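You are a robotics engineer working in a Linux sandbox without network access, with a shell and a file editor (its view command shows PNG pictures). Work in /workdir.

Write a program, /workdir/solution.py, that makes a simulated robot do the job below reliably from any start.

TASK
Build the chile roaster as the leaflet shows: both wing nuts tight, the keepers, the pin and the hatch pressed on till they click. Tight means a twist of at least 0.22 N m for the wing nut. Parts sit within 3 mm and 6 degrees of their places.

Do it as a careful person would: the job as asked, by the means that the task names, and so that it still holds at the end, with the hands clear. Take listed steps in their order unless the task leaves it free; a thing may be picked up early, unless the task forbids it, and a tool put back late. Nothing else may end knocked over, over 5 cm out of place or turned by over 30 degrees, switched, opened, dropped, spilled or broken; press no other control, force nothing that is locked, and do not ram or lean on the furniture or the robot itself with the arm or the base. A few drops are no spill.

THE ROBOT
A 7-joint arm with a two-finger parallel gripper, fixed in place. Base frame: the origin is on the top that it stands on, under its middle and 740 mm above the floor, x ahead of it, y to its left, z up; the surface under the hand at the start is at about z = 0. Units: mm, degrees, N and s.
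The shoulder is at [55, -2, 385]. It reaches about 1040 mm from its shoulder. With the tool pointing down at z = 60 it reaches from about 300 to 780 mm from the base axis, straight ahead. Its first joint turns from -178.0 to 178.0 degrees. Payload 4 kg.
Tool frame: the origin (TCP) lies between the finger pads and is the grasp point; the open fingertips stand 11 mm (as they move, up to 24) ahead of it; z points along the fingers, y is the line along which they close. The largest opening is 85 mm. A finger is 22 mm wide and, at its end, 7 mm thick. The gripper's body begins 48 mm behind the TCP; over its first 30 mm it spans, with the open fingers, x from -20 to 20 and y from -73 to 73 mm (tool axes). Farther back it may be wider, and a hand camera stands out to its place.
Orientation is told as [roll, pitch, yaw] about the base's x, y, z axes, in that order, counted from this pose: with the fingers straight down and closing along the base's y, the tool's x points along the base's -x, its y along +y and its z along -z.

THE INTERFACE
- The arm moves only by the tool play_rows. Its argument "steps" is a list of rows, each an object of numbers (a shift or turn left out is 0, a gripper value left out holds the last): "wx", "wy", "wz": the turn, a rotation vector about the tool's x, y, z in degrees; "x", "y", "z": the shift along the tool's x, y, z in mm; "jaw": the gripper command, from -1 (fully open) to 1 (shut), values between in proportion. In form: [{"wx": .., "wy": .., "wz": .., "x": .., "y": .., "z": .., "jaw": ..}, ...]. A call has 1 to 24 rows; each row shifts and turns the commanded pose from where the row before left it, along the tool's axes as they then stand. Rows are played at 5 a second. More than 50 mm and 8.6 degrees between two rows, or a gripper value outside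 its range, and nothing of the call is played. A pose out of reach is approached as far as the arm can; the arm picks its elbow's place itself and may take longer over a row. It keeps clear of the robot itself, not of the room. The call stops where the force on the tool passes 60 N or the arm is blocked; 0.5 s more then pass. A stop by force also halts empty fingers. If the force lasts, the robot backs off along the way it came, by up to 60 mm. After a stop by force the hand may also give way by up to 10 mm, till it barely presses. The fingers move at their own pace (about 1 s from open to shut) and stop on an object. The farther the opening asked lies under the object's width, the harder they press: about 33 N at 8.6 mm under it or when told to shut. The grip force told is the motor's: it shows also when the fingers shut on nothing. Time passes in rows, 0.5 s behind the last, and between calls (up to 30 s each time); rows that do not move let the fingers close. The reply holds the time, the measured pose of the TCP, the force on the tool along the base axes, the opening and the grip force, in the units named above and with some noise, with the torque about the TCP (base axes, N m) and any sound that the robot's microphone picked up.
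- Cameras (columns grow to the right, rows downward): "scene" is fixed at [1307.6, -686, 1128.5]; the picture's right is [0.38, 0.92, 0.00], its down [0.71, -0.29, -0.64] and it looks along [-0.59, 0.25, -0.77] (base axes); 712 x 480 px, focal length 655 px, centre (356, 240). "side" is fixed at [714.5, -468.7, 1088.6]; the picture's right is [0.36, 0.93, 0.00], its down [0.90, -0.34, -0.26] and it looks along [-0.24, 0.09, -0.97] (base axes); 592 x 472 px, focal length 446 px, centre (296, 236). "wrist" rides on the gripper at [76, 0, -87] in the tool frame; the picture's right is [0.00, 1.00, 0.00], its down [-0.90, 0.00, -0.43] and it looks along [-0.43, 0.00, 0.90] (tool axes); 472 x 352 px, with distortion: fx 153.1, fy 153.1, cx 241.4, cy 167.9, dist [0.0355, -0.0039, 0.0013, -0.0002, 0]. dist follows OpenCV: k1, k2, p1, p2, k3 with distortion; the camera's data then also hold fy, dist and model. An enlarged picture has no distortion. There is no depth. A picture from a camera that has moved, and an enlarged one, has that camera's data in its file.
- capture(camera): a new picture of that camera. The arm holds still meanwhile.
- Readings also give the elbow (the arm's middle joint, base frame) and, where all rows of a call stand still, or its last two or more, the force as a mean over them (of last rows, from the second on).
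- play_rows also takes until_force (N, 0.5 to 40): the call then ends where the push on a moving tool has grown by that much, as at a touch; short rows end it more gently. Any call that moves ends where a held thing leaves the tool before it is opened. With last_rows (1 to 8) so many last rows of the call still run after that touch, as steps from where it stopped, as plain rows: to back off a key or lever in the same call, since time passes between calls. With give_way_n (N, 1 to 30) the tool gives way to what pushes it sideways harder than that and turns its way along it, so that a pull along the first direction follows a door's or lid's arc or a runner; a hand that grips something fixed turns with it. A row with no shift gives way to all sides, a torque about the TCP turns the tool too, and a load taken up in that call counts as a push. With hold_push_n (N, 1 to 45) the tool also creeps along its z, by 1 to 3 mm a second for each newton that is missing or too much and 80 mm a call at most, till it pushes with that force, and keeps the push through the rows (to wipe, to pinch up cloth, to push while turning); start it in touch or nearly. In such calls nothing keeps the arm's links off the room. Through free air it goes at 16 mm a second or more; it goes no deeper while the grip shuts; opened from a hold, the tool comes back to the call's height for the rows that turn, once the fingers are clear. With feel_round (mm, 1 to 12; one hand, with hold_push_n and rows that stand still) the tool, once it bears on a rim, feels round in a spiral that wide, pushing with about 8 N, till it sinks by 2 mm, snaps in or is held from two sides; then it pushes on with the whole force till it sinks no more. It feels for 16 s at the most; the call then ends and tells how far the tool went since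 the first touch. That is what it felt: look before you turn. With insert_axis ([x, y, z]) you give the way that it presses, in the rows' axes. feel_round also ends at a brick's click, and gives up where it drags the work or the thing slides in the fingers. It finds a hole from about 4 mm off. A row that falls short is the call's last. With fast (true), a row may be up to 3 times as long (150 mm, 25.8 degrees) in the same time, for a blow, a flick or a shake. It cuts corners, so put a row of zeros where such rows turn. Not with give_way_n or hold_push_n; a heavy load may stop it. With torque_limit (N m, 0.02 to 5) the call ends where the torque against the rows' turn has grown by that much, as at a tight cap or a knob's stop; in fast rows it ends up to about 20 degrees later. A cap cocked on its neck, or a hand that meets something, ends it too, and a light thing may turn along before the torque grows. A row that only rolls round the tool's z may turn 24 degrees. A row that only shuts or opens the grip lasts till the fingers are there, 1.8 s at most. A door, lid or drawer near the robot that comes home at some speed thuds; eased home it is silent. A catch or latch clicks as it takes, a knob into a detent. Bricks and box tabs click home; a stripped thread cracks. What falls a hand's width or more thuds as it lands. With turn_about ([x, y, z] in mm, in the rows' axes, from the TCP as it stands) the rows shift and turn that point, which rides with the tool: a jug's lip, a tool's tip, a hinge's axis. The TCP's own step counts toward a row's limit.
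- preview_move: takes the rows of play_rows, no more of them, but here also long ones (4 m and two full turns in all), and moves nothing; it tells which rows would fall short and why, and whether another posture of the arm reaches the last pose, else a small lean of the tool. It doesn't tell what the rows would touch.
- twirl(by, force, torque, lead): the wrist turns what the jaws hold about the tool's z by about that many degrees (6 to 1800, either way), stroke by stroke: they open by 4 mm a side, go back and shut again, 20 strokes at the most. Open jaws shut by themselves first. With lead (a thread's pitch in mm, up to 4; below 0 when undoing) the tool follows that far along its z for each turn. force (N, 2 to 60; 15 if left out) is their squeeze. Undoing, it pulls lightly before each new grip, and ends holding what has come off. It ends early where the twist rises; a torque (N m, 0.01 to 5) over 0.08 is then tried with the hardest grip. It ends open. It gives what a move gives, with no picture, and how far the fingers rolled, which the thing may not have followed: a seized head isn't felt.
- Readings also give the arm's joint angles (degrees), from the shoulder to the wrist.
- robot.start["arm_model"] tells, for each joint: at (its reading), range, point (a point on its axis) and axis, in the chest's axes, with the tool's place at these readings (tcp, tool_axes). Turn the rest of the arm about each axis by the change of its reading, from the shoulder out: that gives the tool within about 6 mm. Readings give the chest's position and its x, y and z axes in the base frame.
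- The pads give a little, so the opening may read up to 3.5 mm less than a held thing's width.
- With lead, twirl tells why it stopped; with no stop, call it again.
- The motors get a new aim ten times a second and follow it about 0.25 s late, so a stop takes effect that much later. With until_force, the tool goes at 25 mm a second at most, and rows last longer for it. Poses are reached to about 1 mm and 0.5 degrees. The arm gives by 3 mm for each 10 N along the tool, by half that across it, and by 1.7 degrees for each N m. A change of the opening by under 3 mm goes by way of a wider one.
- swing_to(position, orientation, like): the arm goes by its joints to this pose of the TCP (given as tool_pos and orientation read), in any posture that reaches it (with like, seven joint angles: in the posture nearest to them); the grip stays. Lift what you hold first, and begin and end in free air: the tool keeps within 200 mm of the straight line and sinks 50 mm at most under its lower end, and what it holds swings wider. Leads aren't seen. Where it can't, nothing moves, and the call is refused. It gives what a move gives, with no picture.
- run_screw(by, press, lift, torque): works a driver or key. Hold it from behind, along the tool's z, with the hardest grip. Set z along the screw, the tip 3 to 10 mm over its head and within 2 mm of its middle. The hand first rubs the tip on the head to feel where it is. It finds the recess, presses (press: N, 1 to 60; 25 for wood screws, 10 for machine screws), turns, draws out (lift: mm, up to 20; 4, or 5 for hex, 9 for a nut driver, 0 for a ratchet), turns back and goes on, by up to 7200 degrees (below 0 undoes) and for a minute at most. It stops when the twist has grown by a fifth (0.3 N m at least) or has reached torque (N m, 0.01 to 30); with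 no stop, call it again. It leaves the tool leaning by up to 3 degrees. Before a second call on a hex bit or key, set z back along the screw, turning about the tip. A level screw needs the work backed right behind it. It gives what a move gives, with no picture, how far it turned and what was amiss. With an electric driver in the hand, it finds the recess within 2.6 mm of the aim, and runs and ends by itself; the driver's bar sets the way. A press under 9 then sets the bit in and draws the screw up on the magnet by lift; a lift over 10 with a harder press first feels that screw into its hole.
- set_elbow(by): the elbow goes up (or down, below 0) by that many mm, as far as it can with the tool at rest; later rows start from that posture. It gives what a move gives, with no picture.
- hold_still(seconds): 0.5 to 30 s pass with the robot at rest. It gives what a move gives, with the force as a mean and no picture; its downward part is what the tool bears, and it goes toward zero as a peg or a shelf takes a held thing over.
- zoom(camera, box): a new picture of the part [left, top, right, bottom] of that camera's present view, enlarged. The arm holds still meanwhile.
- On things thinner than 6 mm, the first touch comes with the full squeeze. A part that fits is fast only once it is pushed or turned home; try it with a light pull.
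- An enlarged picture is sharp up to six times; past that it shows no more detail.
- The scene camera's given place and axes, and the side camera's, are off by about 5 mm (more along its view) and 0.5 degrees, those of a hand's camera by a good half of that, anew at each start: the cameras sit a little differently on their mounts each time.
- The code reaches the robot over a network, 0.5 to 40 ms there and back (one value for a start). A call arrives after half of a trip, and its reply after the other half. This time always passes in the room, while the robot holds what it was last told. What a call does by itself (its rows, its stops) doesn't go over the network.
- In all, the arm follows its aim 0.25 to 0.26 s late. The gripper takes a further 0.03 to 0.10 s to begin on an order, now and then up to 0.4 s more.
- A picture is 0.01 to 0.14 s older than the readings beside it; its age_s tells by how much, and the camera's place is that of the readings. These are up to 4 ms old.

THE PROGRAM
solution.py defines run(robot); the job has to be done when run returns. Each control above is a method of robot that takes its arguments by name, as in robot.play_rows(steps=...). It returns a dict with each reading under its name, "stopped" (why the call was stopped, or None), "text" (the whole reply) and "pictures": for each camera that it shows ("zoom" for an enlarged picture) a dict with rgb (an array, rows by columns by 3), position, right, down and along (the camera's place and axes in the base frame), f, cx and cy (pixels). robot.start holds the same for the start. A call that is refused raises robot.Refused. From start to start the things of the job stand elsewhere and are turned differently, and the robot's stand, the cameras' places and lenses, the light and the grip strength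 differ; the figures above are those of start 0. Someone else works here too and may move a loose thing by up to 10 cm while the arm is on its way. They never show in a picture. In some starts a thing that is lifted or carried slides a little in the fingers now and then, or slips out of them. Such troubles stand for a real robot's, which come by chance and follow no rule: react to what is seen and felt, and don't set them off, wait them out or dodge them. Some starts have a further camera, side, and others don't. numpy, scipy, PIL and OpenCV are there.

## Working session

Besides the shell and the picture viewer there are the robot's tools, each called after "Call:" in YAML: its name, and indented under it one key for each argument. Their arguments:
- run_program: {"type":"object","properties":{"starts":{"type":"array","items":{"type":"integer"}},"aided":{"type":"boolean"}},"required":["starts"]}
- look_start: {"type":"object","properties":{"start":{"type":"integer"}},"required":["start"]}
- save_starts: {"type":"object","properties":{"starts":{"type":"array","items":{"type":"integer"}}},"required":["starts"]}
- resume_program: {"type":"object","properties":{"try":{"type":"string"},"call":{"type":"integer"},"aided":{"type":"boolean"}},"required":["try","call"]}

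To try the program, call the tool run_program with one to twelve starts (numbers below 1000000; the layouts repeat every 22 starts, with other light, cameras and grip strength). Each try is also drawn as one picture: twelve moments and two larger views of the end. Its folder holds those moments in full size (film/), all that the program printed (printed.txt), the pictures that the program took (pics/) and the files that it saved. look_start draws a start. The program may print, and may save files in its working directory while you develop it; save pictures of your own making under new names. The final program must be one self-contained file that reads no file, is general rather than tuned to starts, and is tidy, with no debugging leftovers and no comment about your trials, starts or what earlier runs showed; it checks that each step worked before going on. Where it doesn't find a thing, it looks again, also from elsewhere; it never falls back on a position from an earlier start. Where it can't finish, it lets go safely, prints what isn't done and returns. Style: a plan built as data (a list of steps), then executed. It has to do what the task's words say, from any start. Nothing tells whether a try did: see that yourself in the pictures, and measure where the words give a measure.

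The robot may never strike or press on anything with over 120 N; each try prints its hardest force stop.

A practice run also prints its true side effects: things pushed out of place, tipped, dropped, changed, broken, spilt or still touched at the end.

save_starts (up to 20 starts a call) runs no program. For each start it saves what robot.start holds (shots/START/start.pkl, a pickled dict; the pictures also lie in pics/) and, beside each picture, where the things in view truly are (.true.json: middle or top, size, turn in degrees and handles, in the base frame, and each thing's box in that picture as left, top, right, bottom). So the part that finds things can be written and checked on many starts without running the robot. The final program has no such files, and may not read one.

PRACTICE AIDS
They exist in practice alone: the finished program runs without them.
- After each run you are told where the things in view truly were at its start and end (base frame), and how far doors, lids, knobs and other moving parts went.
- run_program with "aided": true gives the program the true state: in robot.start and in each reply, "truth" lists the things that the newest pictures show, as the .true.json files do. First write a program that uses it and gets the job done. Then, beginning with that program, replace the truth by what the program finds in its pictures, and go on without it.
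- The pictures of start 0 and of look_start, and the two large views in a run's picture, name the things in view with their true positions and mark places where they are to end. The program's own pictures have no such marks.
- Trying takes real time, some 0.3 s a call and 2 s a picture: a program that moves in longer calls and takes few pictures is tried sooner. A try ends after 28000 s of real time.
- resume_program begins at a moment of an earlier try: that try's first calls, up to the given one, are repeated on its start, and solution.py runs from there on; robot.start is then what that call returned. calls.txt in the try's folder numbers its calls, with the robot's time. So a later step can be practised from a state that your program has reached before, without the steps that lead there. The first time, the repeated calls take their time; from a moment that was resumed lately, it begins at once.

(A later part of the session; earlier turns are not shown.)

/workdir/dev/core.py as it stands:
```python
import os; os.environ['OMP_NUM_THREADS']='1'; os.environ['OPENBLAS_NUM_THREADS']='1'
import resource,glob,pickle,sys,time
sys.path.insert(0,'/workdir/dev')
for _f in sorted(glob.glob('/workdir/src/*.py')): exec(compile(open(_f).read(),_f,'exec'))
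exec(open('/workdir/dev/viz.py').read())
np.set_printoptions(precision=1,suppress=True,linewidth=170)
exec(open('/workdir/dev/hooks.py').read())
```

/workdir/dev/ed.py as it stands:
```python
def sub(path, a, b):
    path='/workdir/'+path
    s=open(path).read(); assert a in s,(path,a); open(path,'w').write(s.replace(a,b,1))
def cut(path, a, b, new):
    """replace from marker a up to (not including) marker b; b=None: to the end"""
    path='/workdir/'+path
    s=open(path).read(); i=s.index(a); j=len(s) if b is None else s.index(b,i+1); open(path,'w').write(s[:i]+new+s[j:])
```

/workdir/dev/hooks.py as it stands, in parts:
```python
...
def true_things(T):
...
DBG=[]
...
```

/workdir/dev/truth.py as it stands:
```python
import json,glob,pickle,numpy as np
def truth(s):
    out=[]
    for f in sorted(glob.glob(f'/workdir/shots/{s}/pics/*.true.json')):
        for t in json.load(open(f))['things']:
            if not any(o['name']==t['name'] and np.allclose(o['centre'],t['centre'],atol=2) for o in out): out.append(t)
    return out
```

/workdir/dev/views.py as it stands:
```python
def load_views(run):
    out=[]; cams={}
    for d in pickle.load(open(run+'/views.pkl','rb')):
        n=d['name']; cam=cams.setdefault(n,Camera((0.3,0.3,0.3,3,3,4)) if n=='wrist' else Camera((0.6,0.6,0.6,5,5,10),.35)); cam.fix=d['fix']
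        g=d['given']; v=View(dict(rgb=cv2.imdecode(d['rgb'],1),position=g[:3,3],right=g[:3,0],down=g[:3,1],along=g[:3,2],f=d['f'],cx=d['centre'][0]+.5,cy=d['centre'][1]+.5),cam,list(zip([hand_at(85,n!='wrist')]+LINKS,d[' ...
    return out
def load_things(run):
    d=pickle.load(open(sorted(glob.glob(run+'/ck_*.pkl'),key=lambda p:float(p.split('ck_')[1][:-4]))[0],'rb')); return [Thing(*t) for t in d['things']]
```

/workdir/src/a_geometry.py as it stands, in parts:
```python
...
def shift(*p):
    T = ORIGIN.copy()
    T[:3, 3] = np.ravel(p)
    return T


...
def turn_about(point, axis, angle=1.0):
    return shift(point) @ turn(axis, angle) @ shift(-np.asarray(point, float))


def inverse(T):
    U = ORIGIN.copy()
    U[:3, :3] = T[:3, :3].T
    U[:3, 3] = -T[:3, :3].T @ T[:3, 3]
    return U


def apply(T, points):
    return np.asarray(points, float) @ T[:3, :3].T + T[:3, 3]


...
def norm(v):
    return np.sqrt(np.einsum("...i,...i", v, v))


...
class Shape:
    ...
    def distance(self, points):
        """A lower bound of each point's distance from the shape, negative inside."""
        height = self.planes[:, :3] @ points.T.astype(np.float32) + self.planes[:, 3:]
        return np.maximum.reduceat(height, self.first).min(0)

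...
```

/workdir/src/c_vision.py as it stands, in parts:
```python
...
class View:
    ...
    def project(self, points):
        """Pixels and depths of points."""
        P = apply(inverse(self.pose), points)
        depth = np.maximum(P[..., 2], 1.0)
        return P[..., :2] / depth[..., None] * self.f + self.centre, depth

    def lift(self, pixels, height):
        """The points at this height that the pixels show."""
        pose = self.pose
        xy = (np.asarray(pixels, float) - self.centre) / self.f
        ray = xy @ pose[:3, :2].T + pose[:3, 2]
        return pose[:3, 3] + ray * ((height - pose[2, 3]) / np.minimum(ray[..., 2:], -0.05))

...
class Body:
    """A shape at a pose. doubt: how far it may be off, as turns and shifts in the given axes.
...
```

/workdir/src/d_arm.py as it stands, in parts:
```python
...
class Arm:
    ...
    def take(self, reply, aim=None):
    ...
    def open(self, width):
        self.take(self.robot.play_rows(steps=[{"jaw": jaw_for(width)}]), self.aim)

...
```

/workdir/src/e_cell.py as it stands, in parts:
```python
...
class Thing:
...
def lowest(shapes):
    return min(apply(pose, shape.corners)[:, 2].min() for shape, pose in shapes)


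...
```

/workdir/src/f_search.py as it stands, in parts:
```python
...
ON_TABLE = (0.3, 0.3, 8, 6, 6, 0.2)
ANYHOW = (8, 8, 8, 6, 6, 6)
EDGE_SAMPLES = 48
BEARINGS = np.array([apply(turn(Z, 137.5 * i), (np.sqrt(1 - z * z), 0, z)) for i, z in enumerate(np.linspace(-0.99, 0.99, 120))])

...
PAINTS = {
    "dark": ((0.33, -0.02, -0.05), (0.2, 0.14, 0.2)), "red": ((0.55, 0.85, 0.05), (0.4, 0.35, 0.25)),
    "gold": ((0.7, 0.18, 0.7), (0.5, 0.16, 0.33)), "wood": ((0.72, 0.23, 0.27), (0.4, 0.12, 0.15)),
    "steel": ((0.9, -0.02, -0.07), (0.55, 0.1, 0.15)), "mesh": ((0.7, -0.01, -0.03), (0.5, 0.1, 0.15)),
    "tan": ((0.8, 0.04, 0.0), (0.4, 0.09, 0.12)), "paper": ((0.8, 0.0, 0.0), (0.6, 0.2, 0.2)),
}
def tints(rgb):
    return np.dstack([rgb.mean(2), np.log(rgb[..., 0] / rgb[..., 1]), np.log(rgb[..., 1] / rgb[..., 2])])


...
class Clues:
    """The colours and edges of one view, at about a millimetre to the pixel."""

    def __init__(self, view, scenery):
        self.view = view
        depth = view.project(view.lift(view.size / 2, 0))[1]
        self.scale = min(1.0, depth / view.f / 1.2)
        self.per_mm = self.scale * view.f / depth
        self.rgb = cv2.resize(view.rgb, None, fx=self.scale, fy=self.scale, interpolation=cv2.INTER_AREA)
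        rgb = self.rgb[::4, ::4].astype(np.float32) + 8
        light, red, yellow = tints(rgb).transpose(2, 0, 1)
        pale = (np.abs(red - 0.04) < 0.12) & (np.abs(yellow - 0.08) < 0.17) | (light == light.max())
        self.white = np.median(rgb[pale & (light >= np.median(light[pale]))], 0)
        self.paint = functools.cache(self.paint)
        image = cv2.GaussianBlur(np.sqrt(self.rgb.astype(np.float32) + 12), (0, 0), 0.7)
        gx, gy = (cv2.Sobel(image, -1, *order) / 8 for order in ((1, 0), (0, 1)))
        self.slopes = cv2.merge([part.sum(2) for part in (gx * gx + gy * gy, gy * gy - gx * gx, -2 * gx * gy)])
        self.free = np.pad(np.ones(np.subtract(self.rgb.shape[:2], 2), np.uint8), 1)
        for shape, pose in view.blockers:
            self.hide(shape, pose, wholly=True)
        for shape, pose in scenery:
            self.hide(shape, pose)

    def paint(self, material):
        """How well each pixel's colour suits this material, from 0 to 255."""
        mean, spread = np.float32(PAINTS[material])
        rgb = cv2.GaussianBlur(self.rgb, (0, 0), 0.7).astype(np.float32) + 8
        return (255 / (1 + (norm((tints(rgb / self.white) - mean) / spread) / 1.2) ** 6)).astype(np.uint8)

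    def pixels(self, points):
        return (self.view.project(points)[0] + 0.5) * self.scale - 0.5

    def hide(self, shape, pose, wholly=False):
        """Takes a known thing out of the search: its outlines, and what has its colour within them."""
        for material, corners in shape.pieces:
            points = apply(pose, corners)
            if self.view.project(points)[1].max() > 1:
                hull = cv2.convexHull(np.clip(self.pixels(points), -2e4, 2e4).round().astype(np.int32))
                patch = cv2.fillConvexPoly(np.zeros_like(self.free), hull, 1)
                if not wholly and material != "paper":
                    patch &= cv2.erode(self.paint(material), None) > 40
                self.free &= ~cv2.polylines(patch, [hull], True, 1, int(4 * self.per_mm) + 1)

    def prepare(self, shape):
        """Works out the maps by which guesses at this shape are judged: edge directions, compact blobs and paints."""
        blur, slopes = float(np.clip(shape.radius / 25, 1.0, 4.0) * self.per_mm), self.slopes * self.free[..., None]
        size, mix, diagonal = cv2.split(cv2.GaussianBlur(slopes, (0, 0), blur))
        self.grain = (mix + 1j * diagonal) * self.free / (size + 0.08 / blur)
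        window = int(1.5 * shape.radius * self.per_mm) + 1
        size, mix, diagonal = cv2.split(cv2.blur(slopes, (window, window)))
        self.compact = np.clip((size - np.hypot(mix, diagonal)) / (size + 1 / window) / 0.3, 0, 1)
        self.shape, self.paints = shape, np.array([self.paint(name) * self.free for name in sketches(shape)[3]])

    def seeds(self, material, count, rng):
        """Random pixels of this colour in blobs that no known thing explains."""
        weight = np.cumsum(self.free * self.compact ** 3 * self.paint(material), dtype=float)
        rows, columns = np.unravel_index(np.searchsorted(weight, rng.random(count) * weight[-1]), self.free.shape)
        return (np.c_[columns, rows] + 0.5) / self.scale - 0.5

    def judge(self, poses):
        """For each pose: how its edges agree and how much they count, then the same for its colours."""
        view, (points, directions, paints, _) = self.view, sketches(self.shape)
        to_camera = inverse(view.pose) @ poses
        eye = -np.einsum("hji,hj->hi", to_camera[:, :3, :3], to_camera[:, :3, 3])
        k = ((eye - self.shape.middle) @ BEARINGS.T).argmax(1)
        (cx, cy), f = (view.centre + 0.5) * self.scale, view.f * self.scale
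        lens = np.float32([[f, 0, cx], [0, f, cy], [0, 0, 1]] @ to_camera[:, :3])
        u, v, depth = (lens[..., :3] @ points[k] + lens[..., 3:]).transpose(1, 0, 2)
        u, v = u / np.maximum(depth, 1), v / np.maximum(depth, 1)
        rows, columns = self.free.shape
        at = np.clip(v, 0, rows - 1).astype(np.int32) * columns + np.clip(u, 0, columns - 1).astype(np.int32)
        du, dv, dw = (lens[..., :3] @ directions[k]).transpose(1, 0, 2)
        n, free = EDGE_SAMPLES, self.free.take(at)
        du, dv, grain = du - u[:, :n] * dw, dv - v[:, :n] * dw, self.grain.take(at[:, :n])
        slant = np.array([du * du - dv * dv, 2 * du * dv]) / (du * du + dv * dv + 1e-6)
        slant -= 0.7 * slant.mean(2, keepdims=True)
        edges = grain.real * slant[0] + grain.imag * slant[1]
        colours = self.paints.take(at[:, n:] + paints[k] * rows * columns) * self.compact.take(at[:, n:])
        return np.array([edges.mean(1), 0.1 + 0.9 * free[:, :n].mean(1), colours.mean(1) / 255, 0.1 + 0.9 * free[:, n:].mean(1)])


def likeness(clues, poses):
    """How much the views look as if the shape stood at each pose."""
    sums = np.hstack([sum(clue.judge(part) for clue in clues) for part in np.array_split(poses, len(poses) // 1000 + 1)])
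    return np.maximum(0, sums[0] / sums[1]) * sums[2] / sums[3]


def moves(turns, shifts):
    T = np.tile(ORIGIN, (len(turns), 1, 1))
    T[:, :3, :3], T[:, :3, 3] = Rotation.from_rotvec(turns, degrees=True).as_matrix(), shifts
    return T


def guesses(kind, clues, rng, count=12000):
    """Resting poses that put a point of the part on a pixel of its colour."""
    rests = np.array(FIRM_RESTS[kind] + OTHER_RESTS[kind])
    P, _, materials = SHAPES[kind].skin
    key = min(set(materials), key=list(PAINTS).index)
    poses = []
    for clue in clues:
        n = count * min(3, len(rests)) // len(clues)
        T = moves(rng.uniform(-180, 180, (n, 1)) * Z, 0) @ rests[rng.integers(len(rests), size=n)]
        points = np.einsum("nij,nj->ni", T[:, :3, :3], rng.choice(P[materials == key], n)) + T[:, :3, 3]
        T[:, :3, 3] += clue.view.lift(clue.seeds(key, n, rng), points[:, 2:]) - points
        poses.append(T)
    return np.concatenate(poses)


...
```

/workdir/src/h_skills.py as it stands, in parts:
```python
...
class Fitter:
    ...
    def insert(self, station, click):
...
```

```bash
cd /workdir; python - <<'E'
import sys; sys.path.insert(0,'dev')
from ed import *
# ---- search
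sub('src/f_search.py','''    def __init__(self, view, scenery):
        self.view = view
        depth = view.project(view.lift(view.size / 2, 0))[1]
        self.scale = min(1.0, depth / view.f / 1.2)''','''    def __init__(self, view, scenery, grain=1.2):
        self.view, self.painted = view, {}
        depth = view.project(view.lift(view.size / 2, 0))[1]
        self.scale = min(1.0, depth / view.f / grain)''')
sub('src/f_search.py','''"""The colours and edges of one view, at about a millimetre to the pixel."""''','''"""The colours and edges of one view, at grain mm to the pixel, without what the scenery explains."""''')
sub('src/f_search.py','        self.paint = functools.cache(self.paint)\n','')
cut('src/f_search.py','        mean, spread = np.float32(PAINTS','    def pixels','''        if material not in self.painted:
            mean, spread = np.float32(PAINTS[material])
            rgb = cv2.GaussianBlur(self.rgb, (0, 0), 0.7).astype(np.float32) + 8
            miss = norm((tints(rgb / self.white) - mean) / spread) / 1.2
            self.painted[material] = (255 / (1 + np.square(miss * miss * miss))).astype(np.uint8)
        return self.painted[material]

''')
cut('src/f_search.py','    def pixels','    def prepare','''    def pixels(self, points):
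        return np.clip((self.view.project(points)[0] + 0.5) * self.scale - 0.5, -2e4, 2e4).round().astype(np.int32)

    def hide(self, shape, pose, wholly=False):
        """Takes a known thing out of the search: its outlines, and what has its colour within them."""
        for material, corners in [*shape.pieces, *((None, line) for line, _ in shape.marks)]:
            points = apply(pose, corners)
            if self.view.project(points)[1].max() > 1:
                hull = cv2.convexHull(self.pixels(points))
                if wholly or material == "paper":
                    cv2.fillConvexPoly(self.free, hull, 0)
                elif material:
                    self.free[cv2.fillConvexPoly(np.zeros_like(self.free), hull, 255) & cv2.erode(self.paint(material), None) > 40] = 0
                cv2.polylines(self.free, [hull], True, 0, int(4 * self.per_mm) + 1)

''')
sub('src/f_search.py','self.grain = (mix','self.slant = (mix')
sub('src/f_search.py','''du, dv, grain = du - u[:, :n] * dw, dv - v[:, :n] * dw, self.grain.take(at[:, :n])''','''du, dv, seen = du - u[:, :n] * dw, dv - v[:, :n] * dw, self.slant.take(at[:, :n])''')
sub('src/f_search.py','grain.real * slant[0] + grain.imag * slant[1]','seen.real * slant[0] + seen.imag * slant[1]')
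cut('src/f_search.py','def guesses(',None,'''def guesses(kind, clues, rng, count=13000):
    """Resting poses, on the table or on something, that put a point of the part on a pixel of its colour."""
    rests = np.array(FIRM_RESTS[kind][:1] + FIRM_RESTS[kind] + OTHER_RESTS[kind])
    P, _, materials = SHAPES[kind].skin
    key = min(set(materials), key=list(PAINTS).index)
    poses, n = [], count * min(3, len(rests)) // len(clues)
    for clue in clues:
        heights = 125 * rng.random((n, 1)) ** 2 * (rng.random((n, 1)) < 0.2 * (kind in GRIPS))
        T = moves(rng.uniform(-180, 180, (n, 1)) * Z, heights * Z) @ rests[rng.integers(len(rests), size=n)]
        points = np.einsum("nij,nj->ni", T[:, :3, :3], rng.choice(P[materials == key], n)) + T[:, :3, 3]
        T[:, :3, 3] += clue.view.lift(clue.seeds(key, n, rng), points[:, 2:]) - points
        poses.append(T)
    return np.concatenate(poses)


def climb(shape, clues, poses, rng, may_tip):
    """Improves the most promising of the poses; returns the best few, and whether each has left its rest."""
    def floors(poses):
        return (poses[:, 2, :3] @ shape.corners.T).min(1) + poses[:, 2, 3]

    poses = poses[np.argsort(-likeness(clues, poses))[:1500]]
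    cells = np.c_[poses[:, :3, 3] / (0.4 * shape.radius), poses[:, :3, :3].reshape(-1, 9) / 0.6].round()
    poses = np.tile(poses[np.sort(np.unique(cells, axis=0, return_index=True)[1])[:60]], (2, 1, 1))
    loose = may_tip & ((np.arange(len(poses)) < len(poses) / 2) | (floors(poses) > 0.5))
    for size, keep in ((1, 80), (0.7, 50), (0.5, 36), (0.4, 30), (0.3, 24), (0.2, 24), (0.12, 24)):
        children = 2400 // len(poses)
        free = np.repeat(loose, children)
        noise = size * rng.normal(size=(len(free), 6)) * np.where(free[:, None], 0.7, (0, 0, 1, 1, 1, 0))
        noise[::children] = 0
        parents = np.repeat(poses, children, 0)
        middles = parents[:, :3, :3] @ shape.middle + parents[:, :3, 3]
        parents[:, :3, 3] -= middles
        trials = moves(noise[:, :3] * np.clip(600 / shape.radius, 3, 14), middles + noise[:, 3:] * (3 + shape.radius / 20)) @ parents
        trials[:, 2, 3] -= np.minimum(0, floors(trials)) * free
        scores = likeness(clues, trials).reshape(len(poses), children) * np.where(loose, 0.85, 1)[:, None]
        best = np.argsort(-scores.max(1))[:keep]
        poses, loose = trials[best * children + scores[best].argmax(1)], loose[best]
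    return poses, loose


def right_way_up(kind, body, views, scenery):
    """Of the turns of a part that look much alike, the one that fits best; upright wins a close call."""
    axis, step = LOOKALIKES.get(kind, (Z, 360))
    poses = [body.pose @ turn_about(body.shape.middle, axis, angle) for angle in range(step, 360, step)]
    bodies = [Body(body.shape, shift(0, 0, lowest(body.parts) - lowest([(body.shape, pose)])) @ pose, body.doubt) for pose in poses]
    for other in bodies:
        fit([other], views, scenery, reach=2)
    return max([body, *bodies], key=lambda body: body.support + 0.04 * (body.pose[2, 2] > 0.9)).pose


def locate(kind, clues, scenery, allowed, poses=None):
    """How sure the best fit of a part of this kind among the allowed places is, and its pose."""
    shape, rng, views = SHAPES[kind], np.random.default_rng(0), [clue.view for clue in clues]
    for clue in clues:
        clue.prepare(shape)
    poses = guesses(kind, clues, rng) if poses is None else poses
    poses = poses[allowed(poses[:, :3, :3] @ shape.middle + poses[:, :3, 3])]
    tried, found = [], []
    for pose, loose in zip(*climb(shape, clues, poses, rng, kind in GRIPS)) if len(poses) else ():
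        alike = [was for other, was in tried if shape.distance(apply(inverse(other) @ pose, shape.cloud)).max() < 3]
        if len(tried) < 7 and loose not in alike and all(gap(shape, pose, *other, 0) > -2.5 for other in scenery if kind in GRIPS):
            tried.append((pose, loose))
            body = Body(shape, pose, ANYHOW if loose else ON_TABLE)
            fit([body], views, scenery, reach=3 + shape.radius / 25)
            look = likeness(clues, body.pose[None])[0]
            DBG.append((kind, loose, body.support, body.samples, look, body.pose))
            found.append((body.support * look ** 0.25 * (0.9 if loose else 1), body))
    score, body = max(found, key=lambda option: option[0], default=(0.0, None))
    return score, body and right_way_up(kind, body, views, scenery)
''')
sub('src/f_search.py','EDGE_SAMPLES = 48\n','LOOKALIKES = {"drum": (X, 60), "keeper": (Y, 90)}\nEDGE_SAMPLES = 48\n')
E
cat > dev/t_det2.py <<'E'
exec(open('/workdir/dev/core.py').read()); exec(open('/workdir/dev/views.py').read())
from truth import truth
for s in [int(a) for a in sys.argv[1:] if a.isdigit()]:
    run=glob.glob(f'runs/*_start{s}/views.pkl')[-1][:-10]
    vs=[v for v in load_views(run) if not('-n' in sys.argv and v.name=='side')]; things=load_things(run)[:3]; T=true_things(truth(s%22)); t0=time.time()
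    sc=lambda:[(t.shape,t.pose) for t in things]; cl=[Clues(v,sc()) for v in vs]; back=inverse(things[1].pose); out=[]
    for kind in STOCK[2:]+['nut','pin','keeper','crank','hatch']:
        DBG.clear(); score,pose=locate(kind,cl,sc(),lambda p:(np.abs(apply(back,p)[:,:2])<(640,400)).all(1))
        if pose is None: out.append(kind[:4]+' none'); continue
        t=Thing(kind,pose); c=[o for o in T if o.kind==kind]; o=min(c,key=lambda o:norm(o.middle-t.middle)) if c else None
        out.append(f"{kind[:4]} {score:.2f}/{norm(o.middle-t.middle) if o else -1:.0f}"+('' if pose[2,2]>.999 and t.lies_flat else f'/z{pose[2,2]:.1f}'+'L'*(not t.lies_flat)))
        if '-v' in sys.argv:
            for d in DBG: print('   ',d[0],d[1],*[round(float(x),2) for x in d[2:5]],apply(d[5],t.shape.middle),d[5][2,:3])
        if len(out)<=12: things.append(t); [c.hide(t.shape,pose) for c in cl]
        if len(out)==12: out.append('|')
    print(s,*out,f'{time.time()-t0:.0f}s',flush=True)
E
(python dev/t_det2.py 44 45 46 49) > /tmp/a.txt & (python dev/t_det2.py 51 53 55; python dev/t_det2.py 45 -n) > /tmp/b.txt; wait; cat /tmp/a.txt /tmp/b.txt
```

```text
44 drum 0.67/1 hold 0.67/-1 upri 0.74/1 upri 0.73/2 spre 0.73/1 hatc 0.83/2 cran 0.75/2 keep 0.74/2 keep 0.65/2 pin 0.54/2/z-1.0 nut 0.58/1 nut 0.55/2 | nut none pin 0.20/841/z0.1L keep 0.18/235/z-0.5L cran 0.29/500/z0.0 hatc 0.21/468/z-0.9L 47s
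45 drum 0.66/1 hold 0.70/1 upri 0.73/0 upri 0.73/1 spre 0.82/1 hatc 0.85/0 cran 0.71/1 keep 0.80/1 keep 0.77/1 pin 0.68/1 nut 0.58/2 nut 0.56/1 | nut 0.24/344/z-1.0 pin 0.28/703/z0.9L keep 0.27/473/z-0.6L cran 0.23/797/z-0.1L hatc 0.54/368 46s
46 drum 0.63/1 hold 0.68/-1 upri 0.75/0 upri 0.72/1 spre 0.75/1 hatc 0.83/1 cran 0.71/1 keep 0.81/0 keep 0.81/0 pin 0.41/14/z0.3L nut 0.61/0 nut 0.58/0 | nut 0.30/174/z-0.0 pin 0.24/721/z0.8L keep 0.26/711/z0.9L cran 0.28/1070/z1.0L hatc 0.59/301 49s
49 drum 0.61/1 hold 0.68/1 upri 0.72/0 upri 0.68/0 spre 0.80/0 hatc 0.87/1 cran 0.74/1 keep 0.77/1 keep 0.76/1 pin 0.53/1/z0.0 nut 0.58/1 nut 0.57/1 | nut 0.00/149/z0.0 pin 0.23/588/z-0.2L keep 0.28/467/z1.0L cran 0.23/221/z-0.1L hatc 0.39/482 47s
51 drum 0.65/1 hold 0.71/-1 upri 0.77/0 upri 0.73/1 spre 0.81/2 hatc 0.85/1 cran 0.73/0/z0.0 keep 0.80/1 keep 0.78/1 pin 0.73/1 nut 0.58/0 nut 0.56/1 | nut 0.19/142/z-0.0 pin 0.24/879/z0.9L keep 0.24/244 cran 0.17/882/z1.0L hatc 0.25/540/z1.0L 50s
53 drum 0.64/1 hold 0.66/1 upri 0.71/0 upri 0.68/1 spre 0.77/1 hatc 0.81/1 cran 0.71/1 keep 0.78/1 keep 0.64/1 pin 0.64/1 nut 0.61/1 nut 0.53/1 | nut 0.27/403/z-0.0 pin 0.23/396/z0.5L keep 0.30/511/z1.0L cran 0.38/345 hatc 0.17/69/z-0.9 49s
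55 drum 0.62/2 hold 0.61/-1 upri 0.71/2 upri 0.70/1 spre 0.80/2 hatc 0.86/2 cran 0.65/1/z0.0 keep 0.69/2 keep 0.57/2 pin 0.67/2 nut 0.57/1 nut 0.52/2 | nut 0.00/182/z0.0 pin 0.24/1103/z0.4L keep 0.29/435 cran 0.36/385/z0.0 hatc 0.31/261/z-0.8L 50s
45 drum 0.64/1 hold 0.69/1 upri 0.73/0 upri 0.72/1 spre 0.83/1 hatc 0.85/0 cran 0.68/0 keep 0.78/0 keep 0.75/0 pin 0.67/1 nut 0.60/2 nut 0.58/1 | nut 0.23/291/z0.3L pin 0.39/720/z0.9L keep 0.32/504 cran 0.37/795/z1.0L hatc 0.36/354 36s
```

```bash
cd /workdir; wc -l src/*.py
```

```text
  237 src/a_geometry.py
  152 src/b_models.py
  178 src/c_vision.py
  127 src/d_arm.py
  169 src/e_cell.py
  181 src/f_grips.py
  208 src/f_search.py
  165 src/g_eyes.py
  130 src/g_survey.py
  150 src/h_skills.py
  162 src/i_nut.py
   50 src/j_plan.py
 1909 total
```

```bash
cd /workdir; cat src/a_geometry.py src/b_models.py
```

```text
import contextlib
import functools
import heapq
import itertools
import re
from dataclasses import dataclass, field

import cv2
import numpy as np
from scipy.spatial import ConvexHull
from scipy.spatial.transform import Rotation

cv2.setNumThreads(1)

# ----------------------------------------------------------------------------
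# Frames: a pose is a 4 x 4 matrix; lengths are in mm and angles in degrees.
# ----------------------------------------------------------------------------

X, Y, Z = np.eye(3)
ORIGIN = np.eye(4)


def shift(*p):
    T = ORIGIN.copy()
    T[:3, 3] = np.ravel(p)
    return T


def turn(axis, angle=1.0):
    T = ORIGIN.copy()
    T[:3, :3] = cv2.Rodrigues(np.radians(np.asarray(axis, float) * angle))[0]
    return T


def turn_about(point, axis, angle=1.0):
    return shift(point) @ turn(axis, angle) @ shift(-np.asarray(point, float))


def inverse(T):
    U = ORIGIN.copy()
    U[:3, :3] = T[:3, :3].T
    U[:3, 3] = -T[:3, :3].T @ T[:3, 3]
    return U


def apply(T, points):
    return np.asarray(points, float) @ T[:3, :3].T + T[:3, 3]


def rotvec(T):
    return Rotation.from_matrix(T[:3, :3]).as_rotvec(degrees=True)


def norm(v):
    return np.sqrt(np.einsum("...i,...i", v, v))


def cross(a, b):
    (ax, ay, az), (bx, by, bz) = np.transpose(a), np.transpose(b)
    return np.array([ay * bz - az * by, az * bx - ax * bz, ax * by - ay * bx]).T


def unit(v):
    return v / np.maximum(norm(v), 1e-9)[..., None]


def angle_between(a, b):
    return np.degrees(np.arccos(np.clip(np.dot(unit(a), unit(b)), -1, 1)))


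def wrap(angle):
    return (angle + 180) % 360 - 180


def frame(y, z, origin=(0, 0, 0)):
    """The pose with this z axis and, as nearly as can be, this y axis."""
    T, z = shift(origin), unit(np.asarray(z, float))
    x = unit(cross(y, z))
    T[:3, :3] = np.array([x, cross(z, x), z]).T
    return T


def placed(T, position):
    """The pose T, moved without turning to the given position."""
    return shift(np.asarray(position, float) - T[:3, 3]) @ T


def blend(A, B, t):
    """The pose a share t of the way from A to B."""
    return placed(A @ turn(rotvec(inverse(A) @ B), t), (1 - t) * A[:3, 3] + t * B[:3, 3])


def apart(A, B):
    """The distance and the angle between two poses."""
    return norm(A[:3, 3] - B[:3, 3]), norm(rotvec(inverse(A) @ B))


def evenly(items, count):
    return items[np.linspace(0, len(items) - 1, count).astype(int)]


def thinned(poses, angle):
    """The fewest of these poses after the first that lie no more than this angle apart."""
    kept = [poses[0]]
    for pose, following in zip(poses[1:], poses[2:]):
        if apart(kept[-1], following)[1] > angle:
            kept.append(pose)
    return [*kept[1:], poses[-1]]


# ----------------------------------------------------------------------------
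# Shapes: unions of convex pieces, with the edges that a camera can see.
# ----------------------------------------------------------------------------


def box(x, y, z):
    return np.array(list(itertools.product(x, y, z)), float)


def prism(outline, axis, span):
    """A convex outline drawn out along the axis with this index."""
    return np.array([np.insert(np.array(p, float), axis, h) for h in span for p in outline])


def circle(radius, centre=(0, 0), n=16):
    a = (np.arange(n) + 0.5) * 2 * np.pi / n
    return np.c_[np.cos(a), np.sin(a)] * radius + centre


def lathe(profile, axis, centre=(0, 0), n=16):
    """A turned piece from (place along the axis, radius) pairs."""
    return np.vstack([prism(circle(r, centre, n), axis, [h]) for h, r in profile])


def rounded(half_x, half_y, radius):
    ring = circle(radius, n=24)
    return ring + np.sign(ring) * (half_x - radius, half_y - radius)


def mirrored(outline):
    return [(-a, b) for a, b in outline]


class Shape:
    """pieces: (material, corners) pairs; marks: (closed line, normal of its face) pairs."""

    def __init__(self, pieces, marks=(), step=2.5):
        self.pieces = pieces
        self.corners = np.vstack([corners for _, corners in pieces])
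        self.low, self.high = self.corners.min(0), self.corners.max(0)
        self.middle, self.radius = (self.low + self.high) / 2, norm(self.high - self.low) / 2
        self.marks, self.step = marks, step
        self.hulls = [ConvexHull(corners) for _, corners in pieces]
        planes = [np.unique(hull.equations.round(4) + 0.0, axis=0) for hull in self.hulls]
        self.planes = np.vstack(planes).astype(np.float32)
        self.first = np.cumsum([0] + [len(p) for p in planes[:-1]])

    def distance(self, points):
        """A lower bound of each point's distance from the shape, negative inside."""
        height = self.planes[:, :3] @ points.T.astype(np.float32) + self.planes[:, 3:]
        return np.maximum.reduceat(height, self.first).min(0)

    def hides(self, points, eye, slack=0.25):
        """Whether the shape lies between each point and the eye."""
        here = self.planes[:, :3] @ points.T.astype(np.float32) + self.planes[:, 3:] + slack
        there = self.planes[:, :3] @ eye.astype(np.float32)[:, None] + self.planes[:, 3:] + slack
        t = here / np.where(here == there, 1e-9, here - there)
        enter = np.where(here > 0, np.where(there > 0, 2, t), 0)
        leave = np.where((here <= 0) & (there > 0), t, 1)
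        return (np.maximum.reduceat(enter, self.first) < np.minimum.reduceat(leave, self.first)).any(0)

    def edges(self):
        """Samples along all edges: point, direction, both face normals, whether sharp, and whether a fine detail."""
        lines = []
        for hull in self.hulls:
            sharp_from = 25 if len(hull.points) < 24 else 60
            for face, others in enumerate(hull.neighbors):
                for k, other in enumerate(others):
                    n1, n2 = hull.equations[[face, other], :3]
                    if other > face and n1 @ n2 < 0.9995:
                        a, b = hull.points[np.delete(hull.simplices[face], k)]
                        lines.append((a, b, n1, n2, angle_between(n1, n2) > sharp_from, False))
        for line, normal in self.marks:
            fine = np.ptp(line, axis=0).max() < self.radius / 5
            lines += [(a, b, normal, normal, True, fine) for a, b in zip(line, np.roll(line, 1, 0))]
        a, b, n1, n2, sharp, fine = map(np.array, zip(*lines))
        count = np.maximum(1, norm(b - a) // self.step).astype(int)
        i = np.repeat(np.arange(len(a)), count)
        t = np.concatenate([(np.arange(n) + 0.5) / n for n in count])[:, None]
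        P, D, n1, n2, sharp = a[i] + t * (b - a)[i], unit(b - a)[i], n1[i], n2[i], sharp[i]
        is_mark = (n1 == n2).all(1)
        side = cross(D, n1)
        inside = sum(self.distance(P + u * n1 + v * side) < 0 for u, v in circle(0.4, n=12))
        seam = (inside == 6) & (np.sum(n1 * n2, 1) < 0.9) | (inside > 10)
        keep = is_mark | ~seam
        return P[keep], D[keep], n1[keep], n2[keep], sharp[keep], fine[i][keep]

    def facing(self, eye):
        """The numbers of the edge samples that face the eye, and which of all samples are on a rim."""
        P, D, n1, n2, sharp, _ = self.edges
        front1, front2 = np.sum((eye - P) * n1, 1) > 0, np.sum((eye - P) * n2, 1) > 0
        i = np.flatnonzero((front1 != front2) | (sharp & front1))
        return i[norm(cross(D[i], unit(P[i] - eye))) > 0.25], front1 != front2

    def skin(self):
        """Samples over the outer faces: point, normal and material."""
        rng, parts = np.random.default_rng(0), []
        cell = max(self.step, np.sqrt(sum(hull.area for hull in self.hulls) / 900))
        for (material, _), hull in zip(self.pieces, self.hulls):
            corners = hull.points[hull.simplices]
            area = norm(cross(corners[:, 1] - corners[:, 0], corners[:, 2] - corners[:, 0]))
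            i = rng.choice(len(area), int(hull.area / cell ** 2) + 4, p=area / area.sum())
            P = np.einsum("nk,nkd->nd", rng.dirichlet((1, 1, 1), len(i)), corners[i])
            parts.append((P, hull.equations[i, :3], np.full(len(i), material)))
        P, N, material = (np.concatenate(column) for column in zip(*parts))
        keep = self.distance(P + 0.3 * N) > 0
        return P[keep], N[keep], material[keep]

    def cloud(self):
        """Points on corners and edges, where a first touch comes."""
        points = np.vstack([self.corners, self.edges[0]])
        return points[np.unique(points // (1.5 * self.step), axis=0, return_index=True)[1]]


def gap(one, pose, other, other_pose, within):
    """The distance between two placed shapes, if it is under within."""
    least, relative = within, inverse(other_pose) @ pose
    for a, b, T in ((one, other, relative), (other, one, inverse(relative))):
        points = T[:3, :3] @ a.cloud.T + T[:3, 3:]
        near = np.abs(points - b.middle[:, None]) < (b.high - b.middle + within)[:, None]
        near = near[0] & near[1] & near[2]
        if near.any():
            least = min(least, b.distance(points[:, near].T).min())
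    return least


# ----------------------------------------------------------------------------
# The parts of the kit, what stands near them, and the robot's own outline.
# ----------------------------------------------------------------------------

PLATE_TOP = 14.0     # upper face of the base
STUD_X = 126.0       # studs, from the middle of the base
STUD_TOP = 31.5
FOOT_TOP = 19.0      # upper face of an upright's foot on the base
FORK_X = 93.0
FORK_TOP = 126.0
KEEPER_Z = 120.0     # lower face of a keeper on its fork
AXLE_Z = 110.0
HUB_X = 105.0        # inner face of the crank's hub on the axle
HOLE_X = 129.2       # the pin's hole in the axle
AXLE_END = 139.0


def flat(outline, height):
    return prism(outline, 2, [height]), Z


def make_base():
    pieces = [("dark", prism(rounded(155, 70, 15), 2, (10.2, PLATE_TOP)))]
    for s in (-1, 1):
        pieces.append(("steel", lathe([(14, 2.9), (30.5, 2.9), (STUD_TOP, 2.1)], 2, (s * STUD_X, 0), 12)))
        pieces.append(("steel", lathe([(14, 2.9), (35.8, 2.9), (38.2, 2.1)], 2, (s * 64, 0), 12)))
        for t in (-1, 1):
            pieces.append(("steel", lathe([(14, 2.4), (19, 2.4), (22.3, 1.6)], 2, (s * 110, t * 30), 12)))
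    return Shape(pieces, [flat(rounded(52.1, 18.1, 12.6), PLATE_TOP)], 4)


def make_upright():
    """Origin: under the stud's hole. The foot points along x."""
    plate = (-35.9, -30.1)
    leg = [(45, 4.8), (16.9, 87.3), (0, 87.3), (0, 82.8), (32.9, 4.8)]
    prong = [(16.9, 87.3), (16.9, 112), (8.3, 112), (4.7, 104), (4.7, 87.3)]
    pieces = [box((-35.9, 20), (-45, 45), (0, 4.8)), box(plate, (-35, 35), (4.8, 17.5)), box(plate, (-16.9, 16.9), (74, 92))]
    pieces += [prism(outline, 0, plate) for outline in (leg, mirrored(leg), prong, mirrored(prong))]
    holes = [flat(circle(r, centre), 4.8) for r, centre in ((3.6, (0, 0)), (3, (-16, 30)), (3, (-16, -30)))]
    return Shape([("red", piece) for piece in pieces], holes)


def make_nut():
    wing = [(6.6, 3), (11.7, 4.1), (17.8, 12), (17.9, 20.5), (16.8, 22), (12, 22), (6.1, 12.3)]
    pieces = [lathe([(0, 7.6), (12.2, 6.4)], 2, n=20)] + [prism(w, 1, (-1.6, 1.6)) for w in (wing, mirrored(wing))]
    bore = [flat(circle(3.4), 12.2), (prism(circle(3.4), 2, [0]), -Z)]
    return Shape([("steel", piece) for piece in pieces], bore, 1.2)


def make_spreader():
    pieces = [box((-74.9, 74.9), (-26.9, 26.9), (13.9, 16))]
    pieces += [box((-74.9, 74.9), (s * 26.9, s * 24.8), (0, 13.9)) for s in (-1, 1)]
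    holes = [circle(3.9, (s * 64, 0), 8) for s in (-1, 1)]
    holes += [circle(3, (12 * i, 14 * j), 8) for i in range(-4, 5) for j in (-1, 0, 1)]
    marks = [flat(hole, 16) for hole in holes] + [(prism(hole, 2, [13.9]), -Z) for hole in holes]
    return Shape([("tan", piece) for piece in pieces], marks, 3)


def make_drum():
    """Origin: the middle of the cage. The square end of the axle points along x."""
    hexagon = [(52.7 * np.cos(a), 52.7 * np.sin(a)) for a in np.radians(np.arange(0, 360, 60))]
    square = np.vstack([box((103, 135), (-4.1, 4.1), (-4.1, 4.1)), box([AXLE_END], (-3, 3), (-3, 3))])
    pieces = [("mesh", prism(hexagon, 0, (-65, 65))), ("steel", square)]
    for s in (-1, 1):
        pieces.append(("steel", lathe([(s * 65, 7.9), (s * 88.7, 7.9)], 0)))
        pieces.append(("steel", lathe([(s * 88.7, 3.9), (s * 103.5, 3.9)], 0)))
    opening = [(-52.4, -19.1), (52.4, -19.1), (52.4, 19.1), (-52.4, 19.1)]
    return Shape(pieces, [flat(opening, 45.7), flat(circle(2.2, (HOLE_X, 0), 12), 4.1)], 3)


def make_crank():
    """Origin: the hub's inner face. The handle points along x and the arm hangs along -z."""
    bore = [(-5, -5), (5, -5), (5, 5), (-5, 5)]
    handle = [(14.8, 5.8), (22.2, 9.2), (59.2, 9.2), (64, 8.3), (65.5, 6.3)]
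    return Shape([("dark", lathe([(0, 10.1), (1, 11.1), (14, 11.1), (15, 10.1)], 0, n=20)),
                  ("dark", box((9.9, 14.8), (-6.8, 6.8), (-56.7, -8))),
                  ("wood", lathe(handle, 0, (0, -50), 20))],
                 [(prism(bore, 0, [0]), -X), (prism(bore, 0, [15]), X)], 2)


def make_pin():
    """Origin: the tip. The head is up."""
    return Shape([("steel", lathe([(0, 1.1), (1.5, 1.7), (14, 1.7)], 2, n=12)),
                  ("gold", lathe([(14, 4.8), (15, 4.8), (17, 3.4)], 2)),
                  ("gold", lathe([(17, 3.4), (22.5, 3.4)], 2)),
                  ("gold", lathe([(22.5, 3.4), (26.2, 6.9), (35.7, 6.9), (37.2, 6)], 2, n=20))], step=1.2)


def make_hatch():
    return Shape([("steel", box((-57.9, 57.9), (-23.7, 23.7), (6.8, 8.3))),
                  ("steel", box((-51, 51), (-18, 18), (0, 6.8))),
                  ("dark", lathe([(8.3, 4.9), (14, 4.9)], 2)),
                  ("wood", lathe([(14, 7), (16.2, 10), (28.2, 10), (30.1, 8.5)], 2, n=20))])


def make_holder():
    pieces = [box((-35, 35), (-45, 45), (0, 11)), box((-34.7, -21.2), (8.2, 31.8), (11, 92)),
              lathe([(-21.2, 4.2), (13.8, 4.2)], 0, (20, 80)), box((6.2, 23.8), (-38.9, -21.2), (11, 28)),
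              box((22.5, 34.9), (8.4, 31.6), (11, 19.3))]
    return Shape([("wood", piece) for piece in pieces], [flat(circle(2.2, (15, -30), 12), 28)])


def make_leaflet():
    """Origin: the middle of the lower edge. The printed side faces -y."""
    lean = shift(0, 0, 2) @ turn(X, 60)
    panels = [(-200 + 101 * i, 8 + 87.5 * j) for i in range(4) for j in (1, 2)] + [(-200, 8)]
    frames = [[(x, y), (x + 101, y), (x + 101, y + 87.5), (x, y + 87.5)] for x, y in panels]
    frames.append([(-99, 8), (204, 8), (204, 95.5), (-99, 95.5)])
    marks = [(apply(lean, prism(np.array(frame) - (2, 0), 2, [0])), lean[:3, 2]) for frame in frames]
    return Shape([("paper", apply(lean, box((-210, 210), (0, 300), (-3, 0))))], marks, 8)


def tip_reach(width):
    """How far the fingertips stand ahead of the TCP at this opening."""
    return -33.3 + np.sqrt(57.4 ** 2 - (width / 2 - 5.7) ** 2)


@functools.lru_cache(64)
def make_hand(width, whole=True):
    """The gripper in the tool frame at this opening; whole adds the wrist and the cameras."""
    y, z = width / 2, tip_reach(width)
    swing = np.arctan2(36.8, 44.0) - np.arctan2(y - 5.7, z + 33.3) - 0.12
    knuckle = (30.6 + 31.7 * np.cos(swing), -83.5 + 31.7 * np.sin(swing))
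    inner, outer = (y + 7.5, z - 44.5), (y + 25.5, z - 51)

    def link(a, b, half):
        return np.vstack([circle(6.3, a, 8), circle(6.3, b, 8)]), half

    finger = [([(y, z), (y + 7, z), (y + 7, z - 37.5), (y, z - 37.5)], 11),
              ([(y + 7, z - 4), (y + 12, z - 7), (y + 14.5, z - 39), (y + 7, z - 39)], 7.5),
              link(inner, outer, 13.5), link((13.2, -77.5), inner, 19.5),
              link(knuckle, outer, 13.5), link((30.6, -83.5), knuckle, 10)]
    pieces = [prism(side, 0, (-half, half)) for outline, half in finger for side in (outline, mirrored(outline))]
    pieces.append(prism([(20, -63), (44, -86), (38, -104), *mirrored([(20, -63), (44, -86), (38, -104)])], 0, (-20, 20)))
    if whole:
        pieces += [lathe([(-100, 38), (-140, 39), (-310, 44)], 2, n=12), box((62, 96), (-14, 14), (-114, -81)),
                   box((30, 74), (-46, 46), (-190, -140)), box((-53, -30), (-15, 15), (-124, -83))]
    return Shape([("dark", piece) for piece in pieces], step=4)


SHAPES = {
    "base": make_base(), "upright": make_upright(), "nut": make_nut(), "spreader": make_spreader(),
    "drum": make_drum(), "keeper": Shape([("gold", box((-7.6, 7.6), (-21.7, 21.7), (0, 17)))], step=1.5),
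    "crank": make_crank(), "pin": make_pin(), "hatch": make_hatch(), "holder": make_holder(),
    "leaflet": make_leaflet(),
    "stand": Shape([("dark", box((-86, 123), (-131, 210), (70, 101))), ("steel", lathe([(0, 105), (70, 105)], 2)),
                    ("dark", lathe([(101, 44), (120, 44)], 2, (-53, 170))),
                    ("dark", lathe([(120, 26), (900, 26)], 2, (-53, 170))),
                    ("steel", lathe([(101, 48), (430, 48)], 2, (60, 0)))], step=8),
}
```

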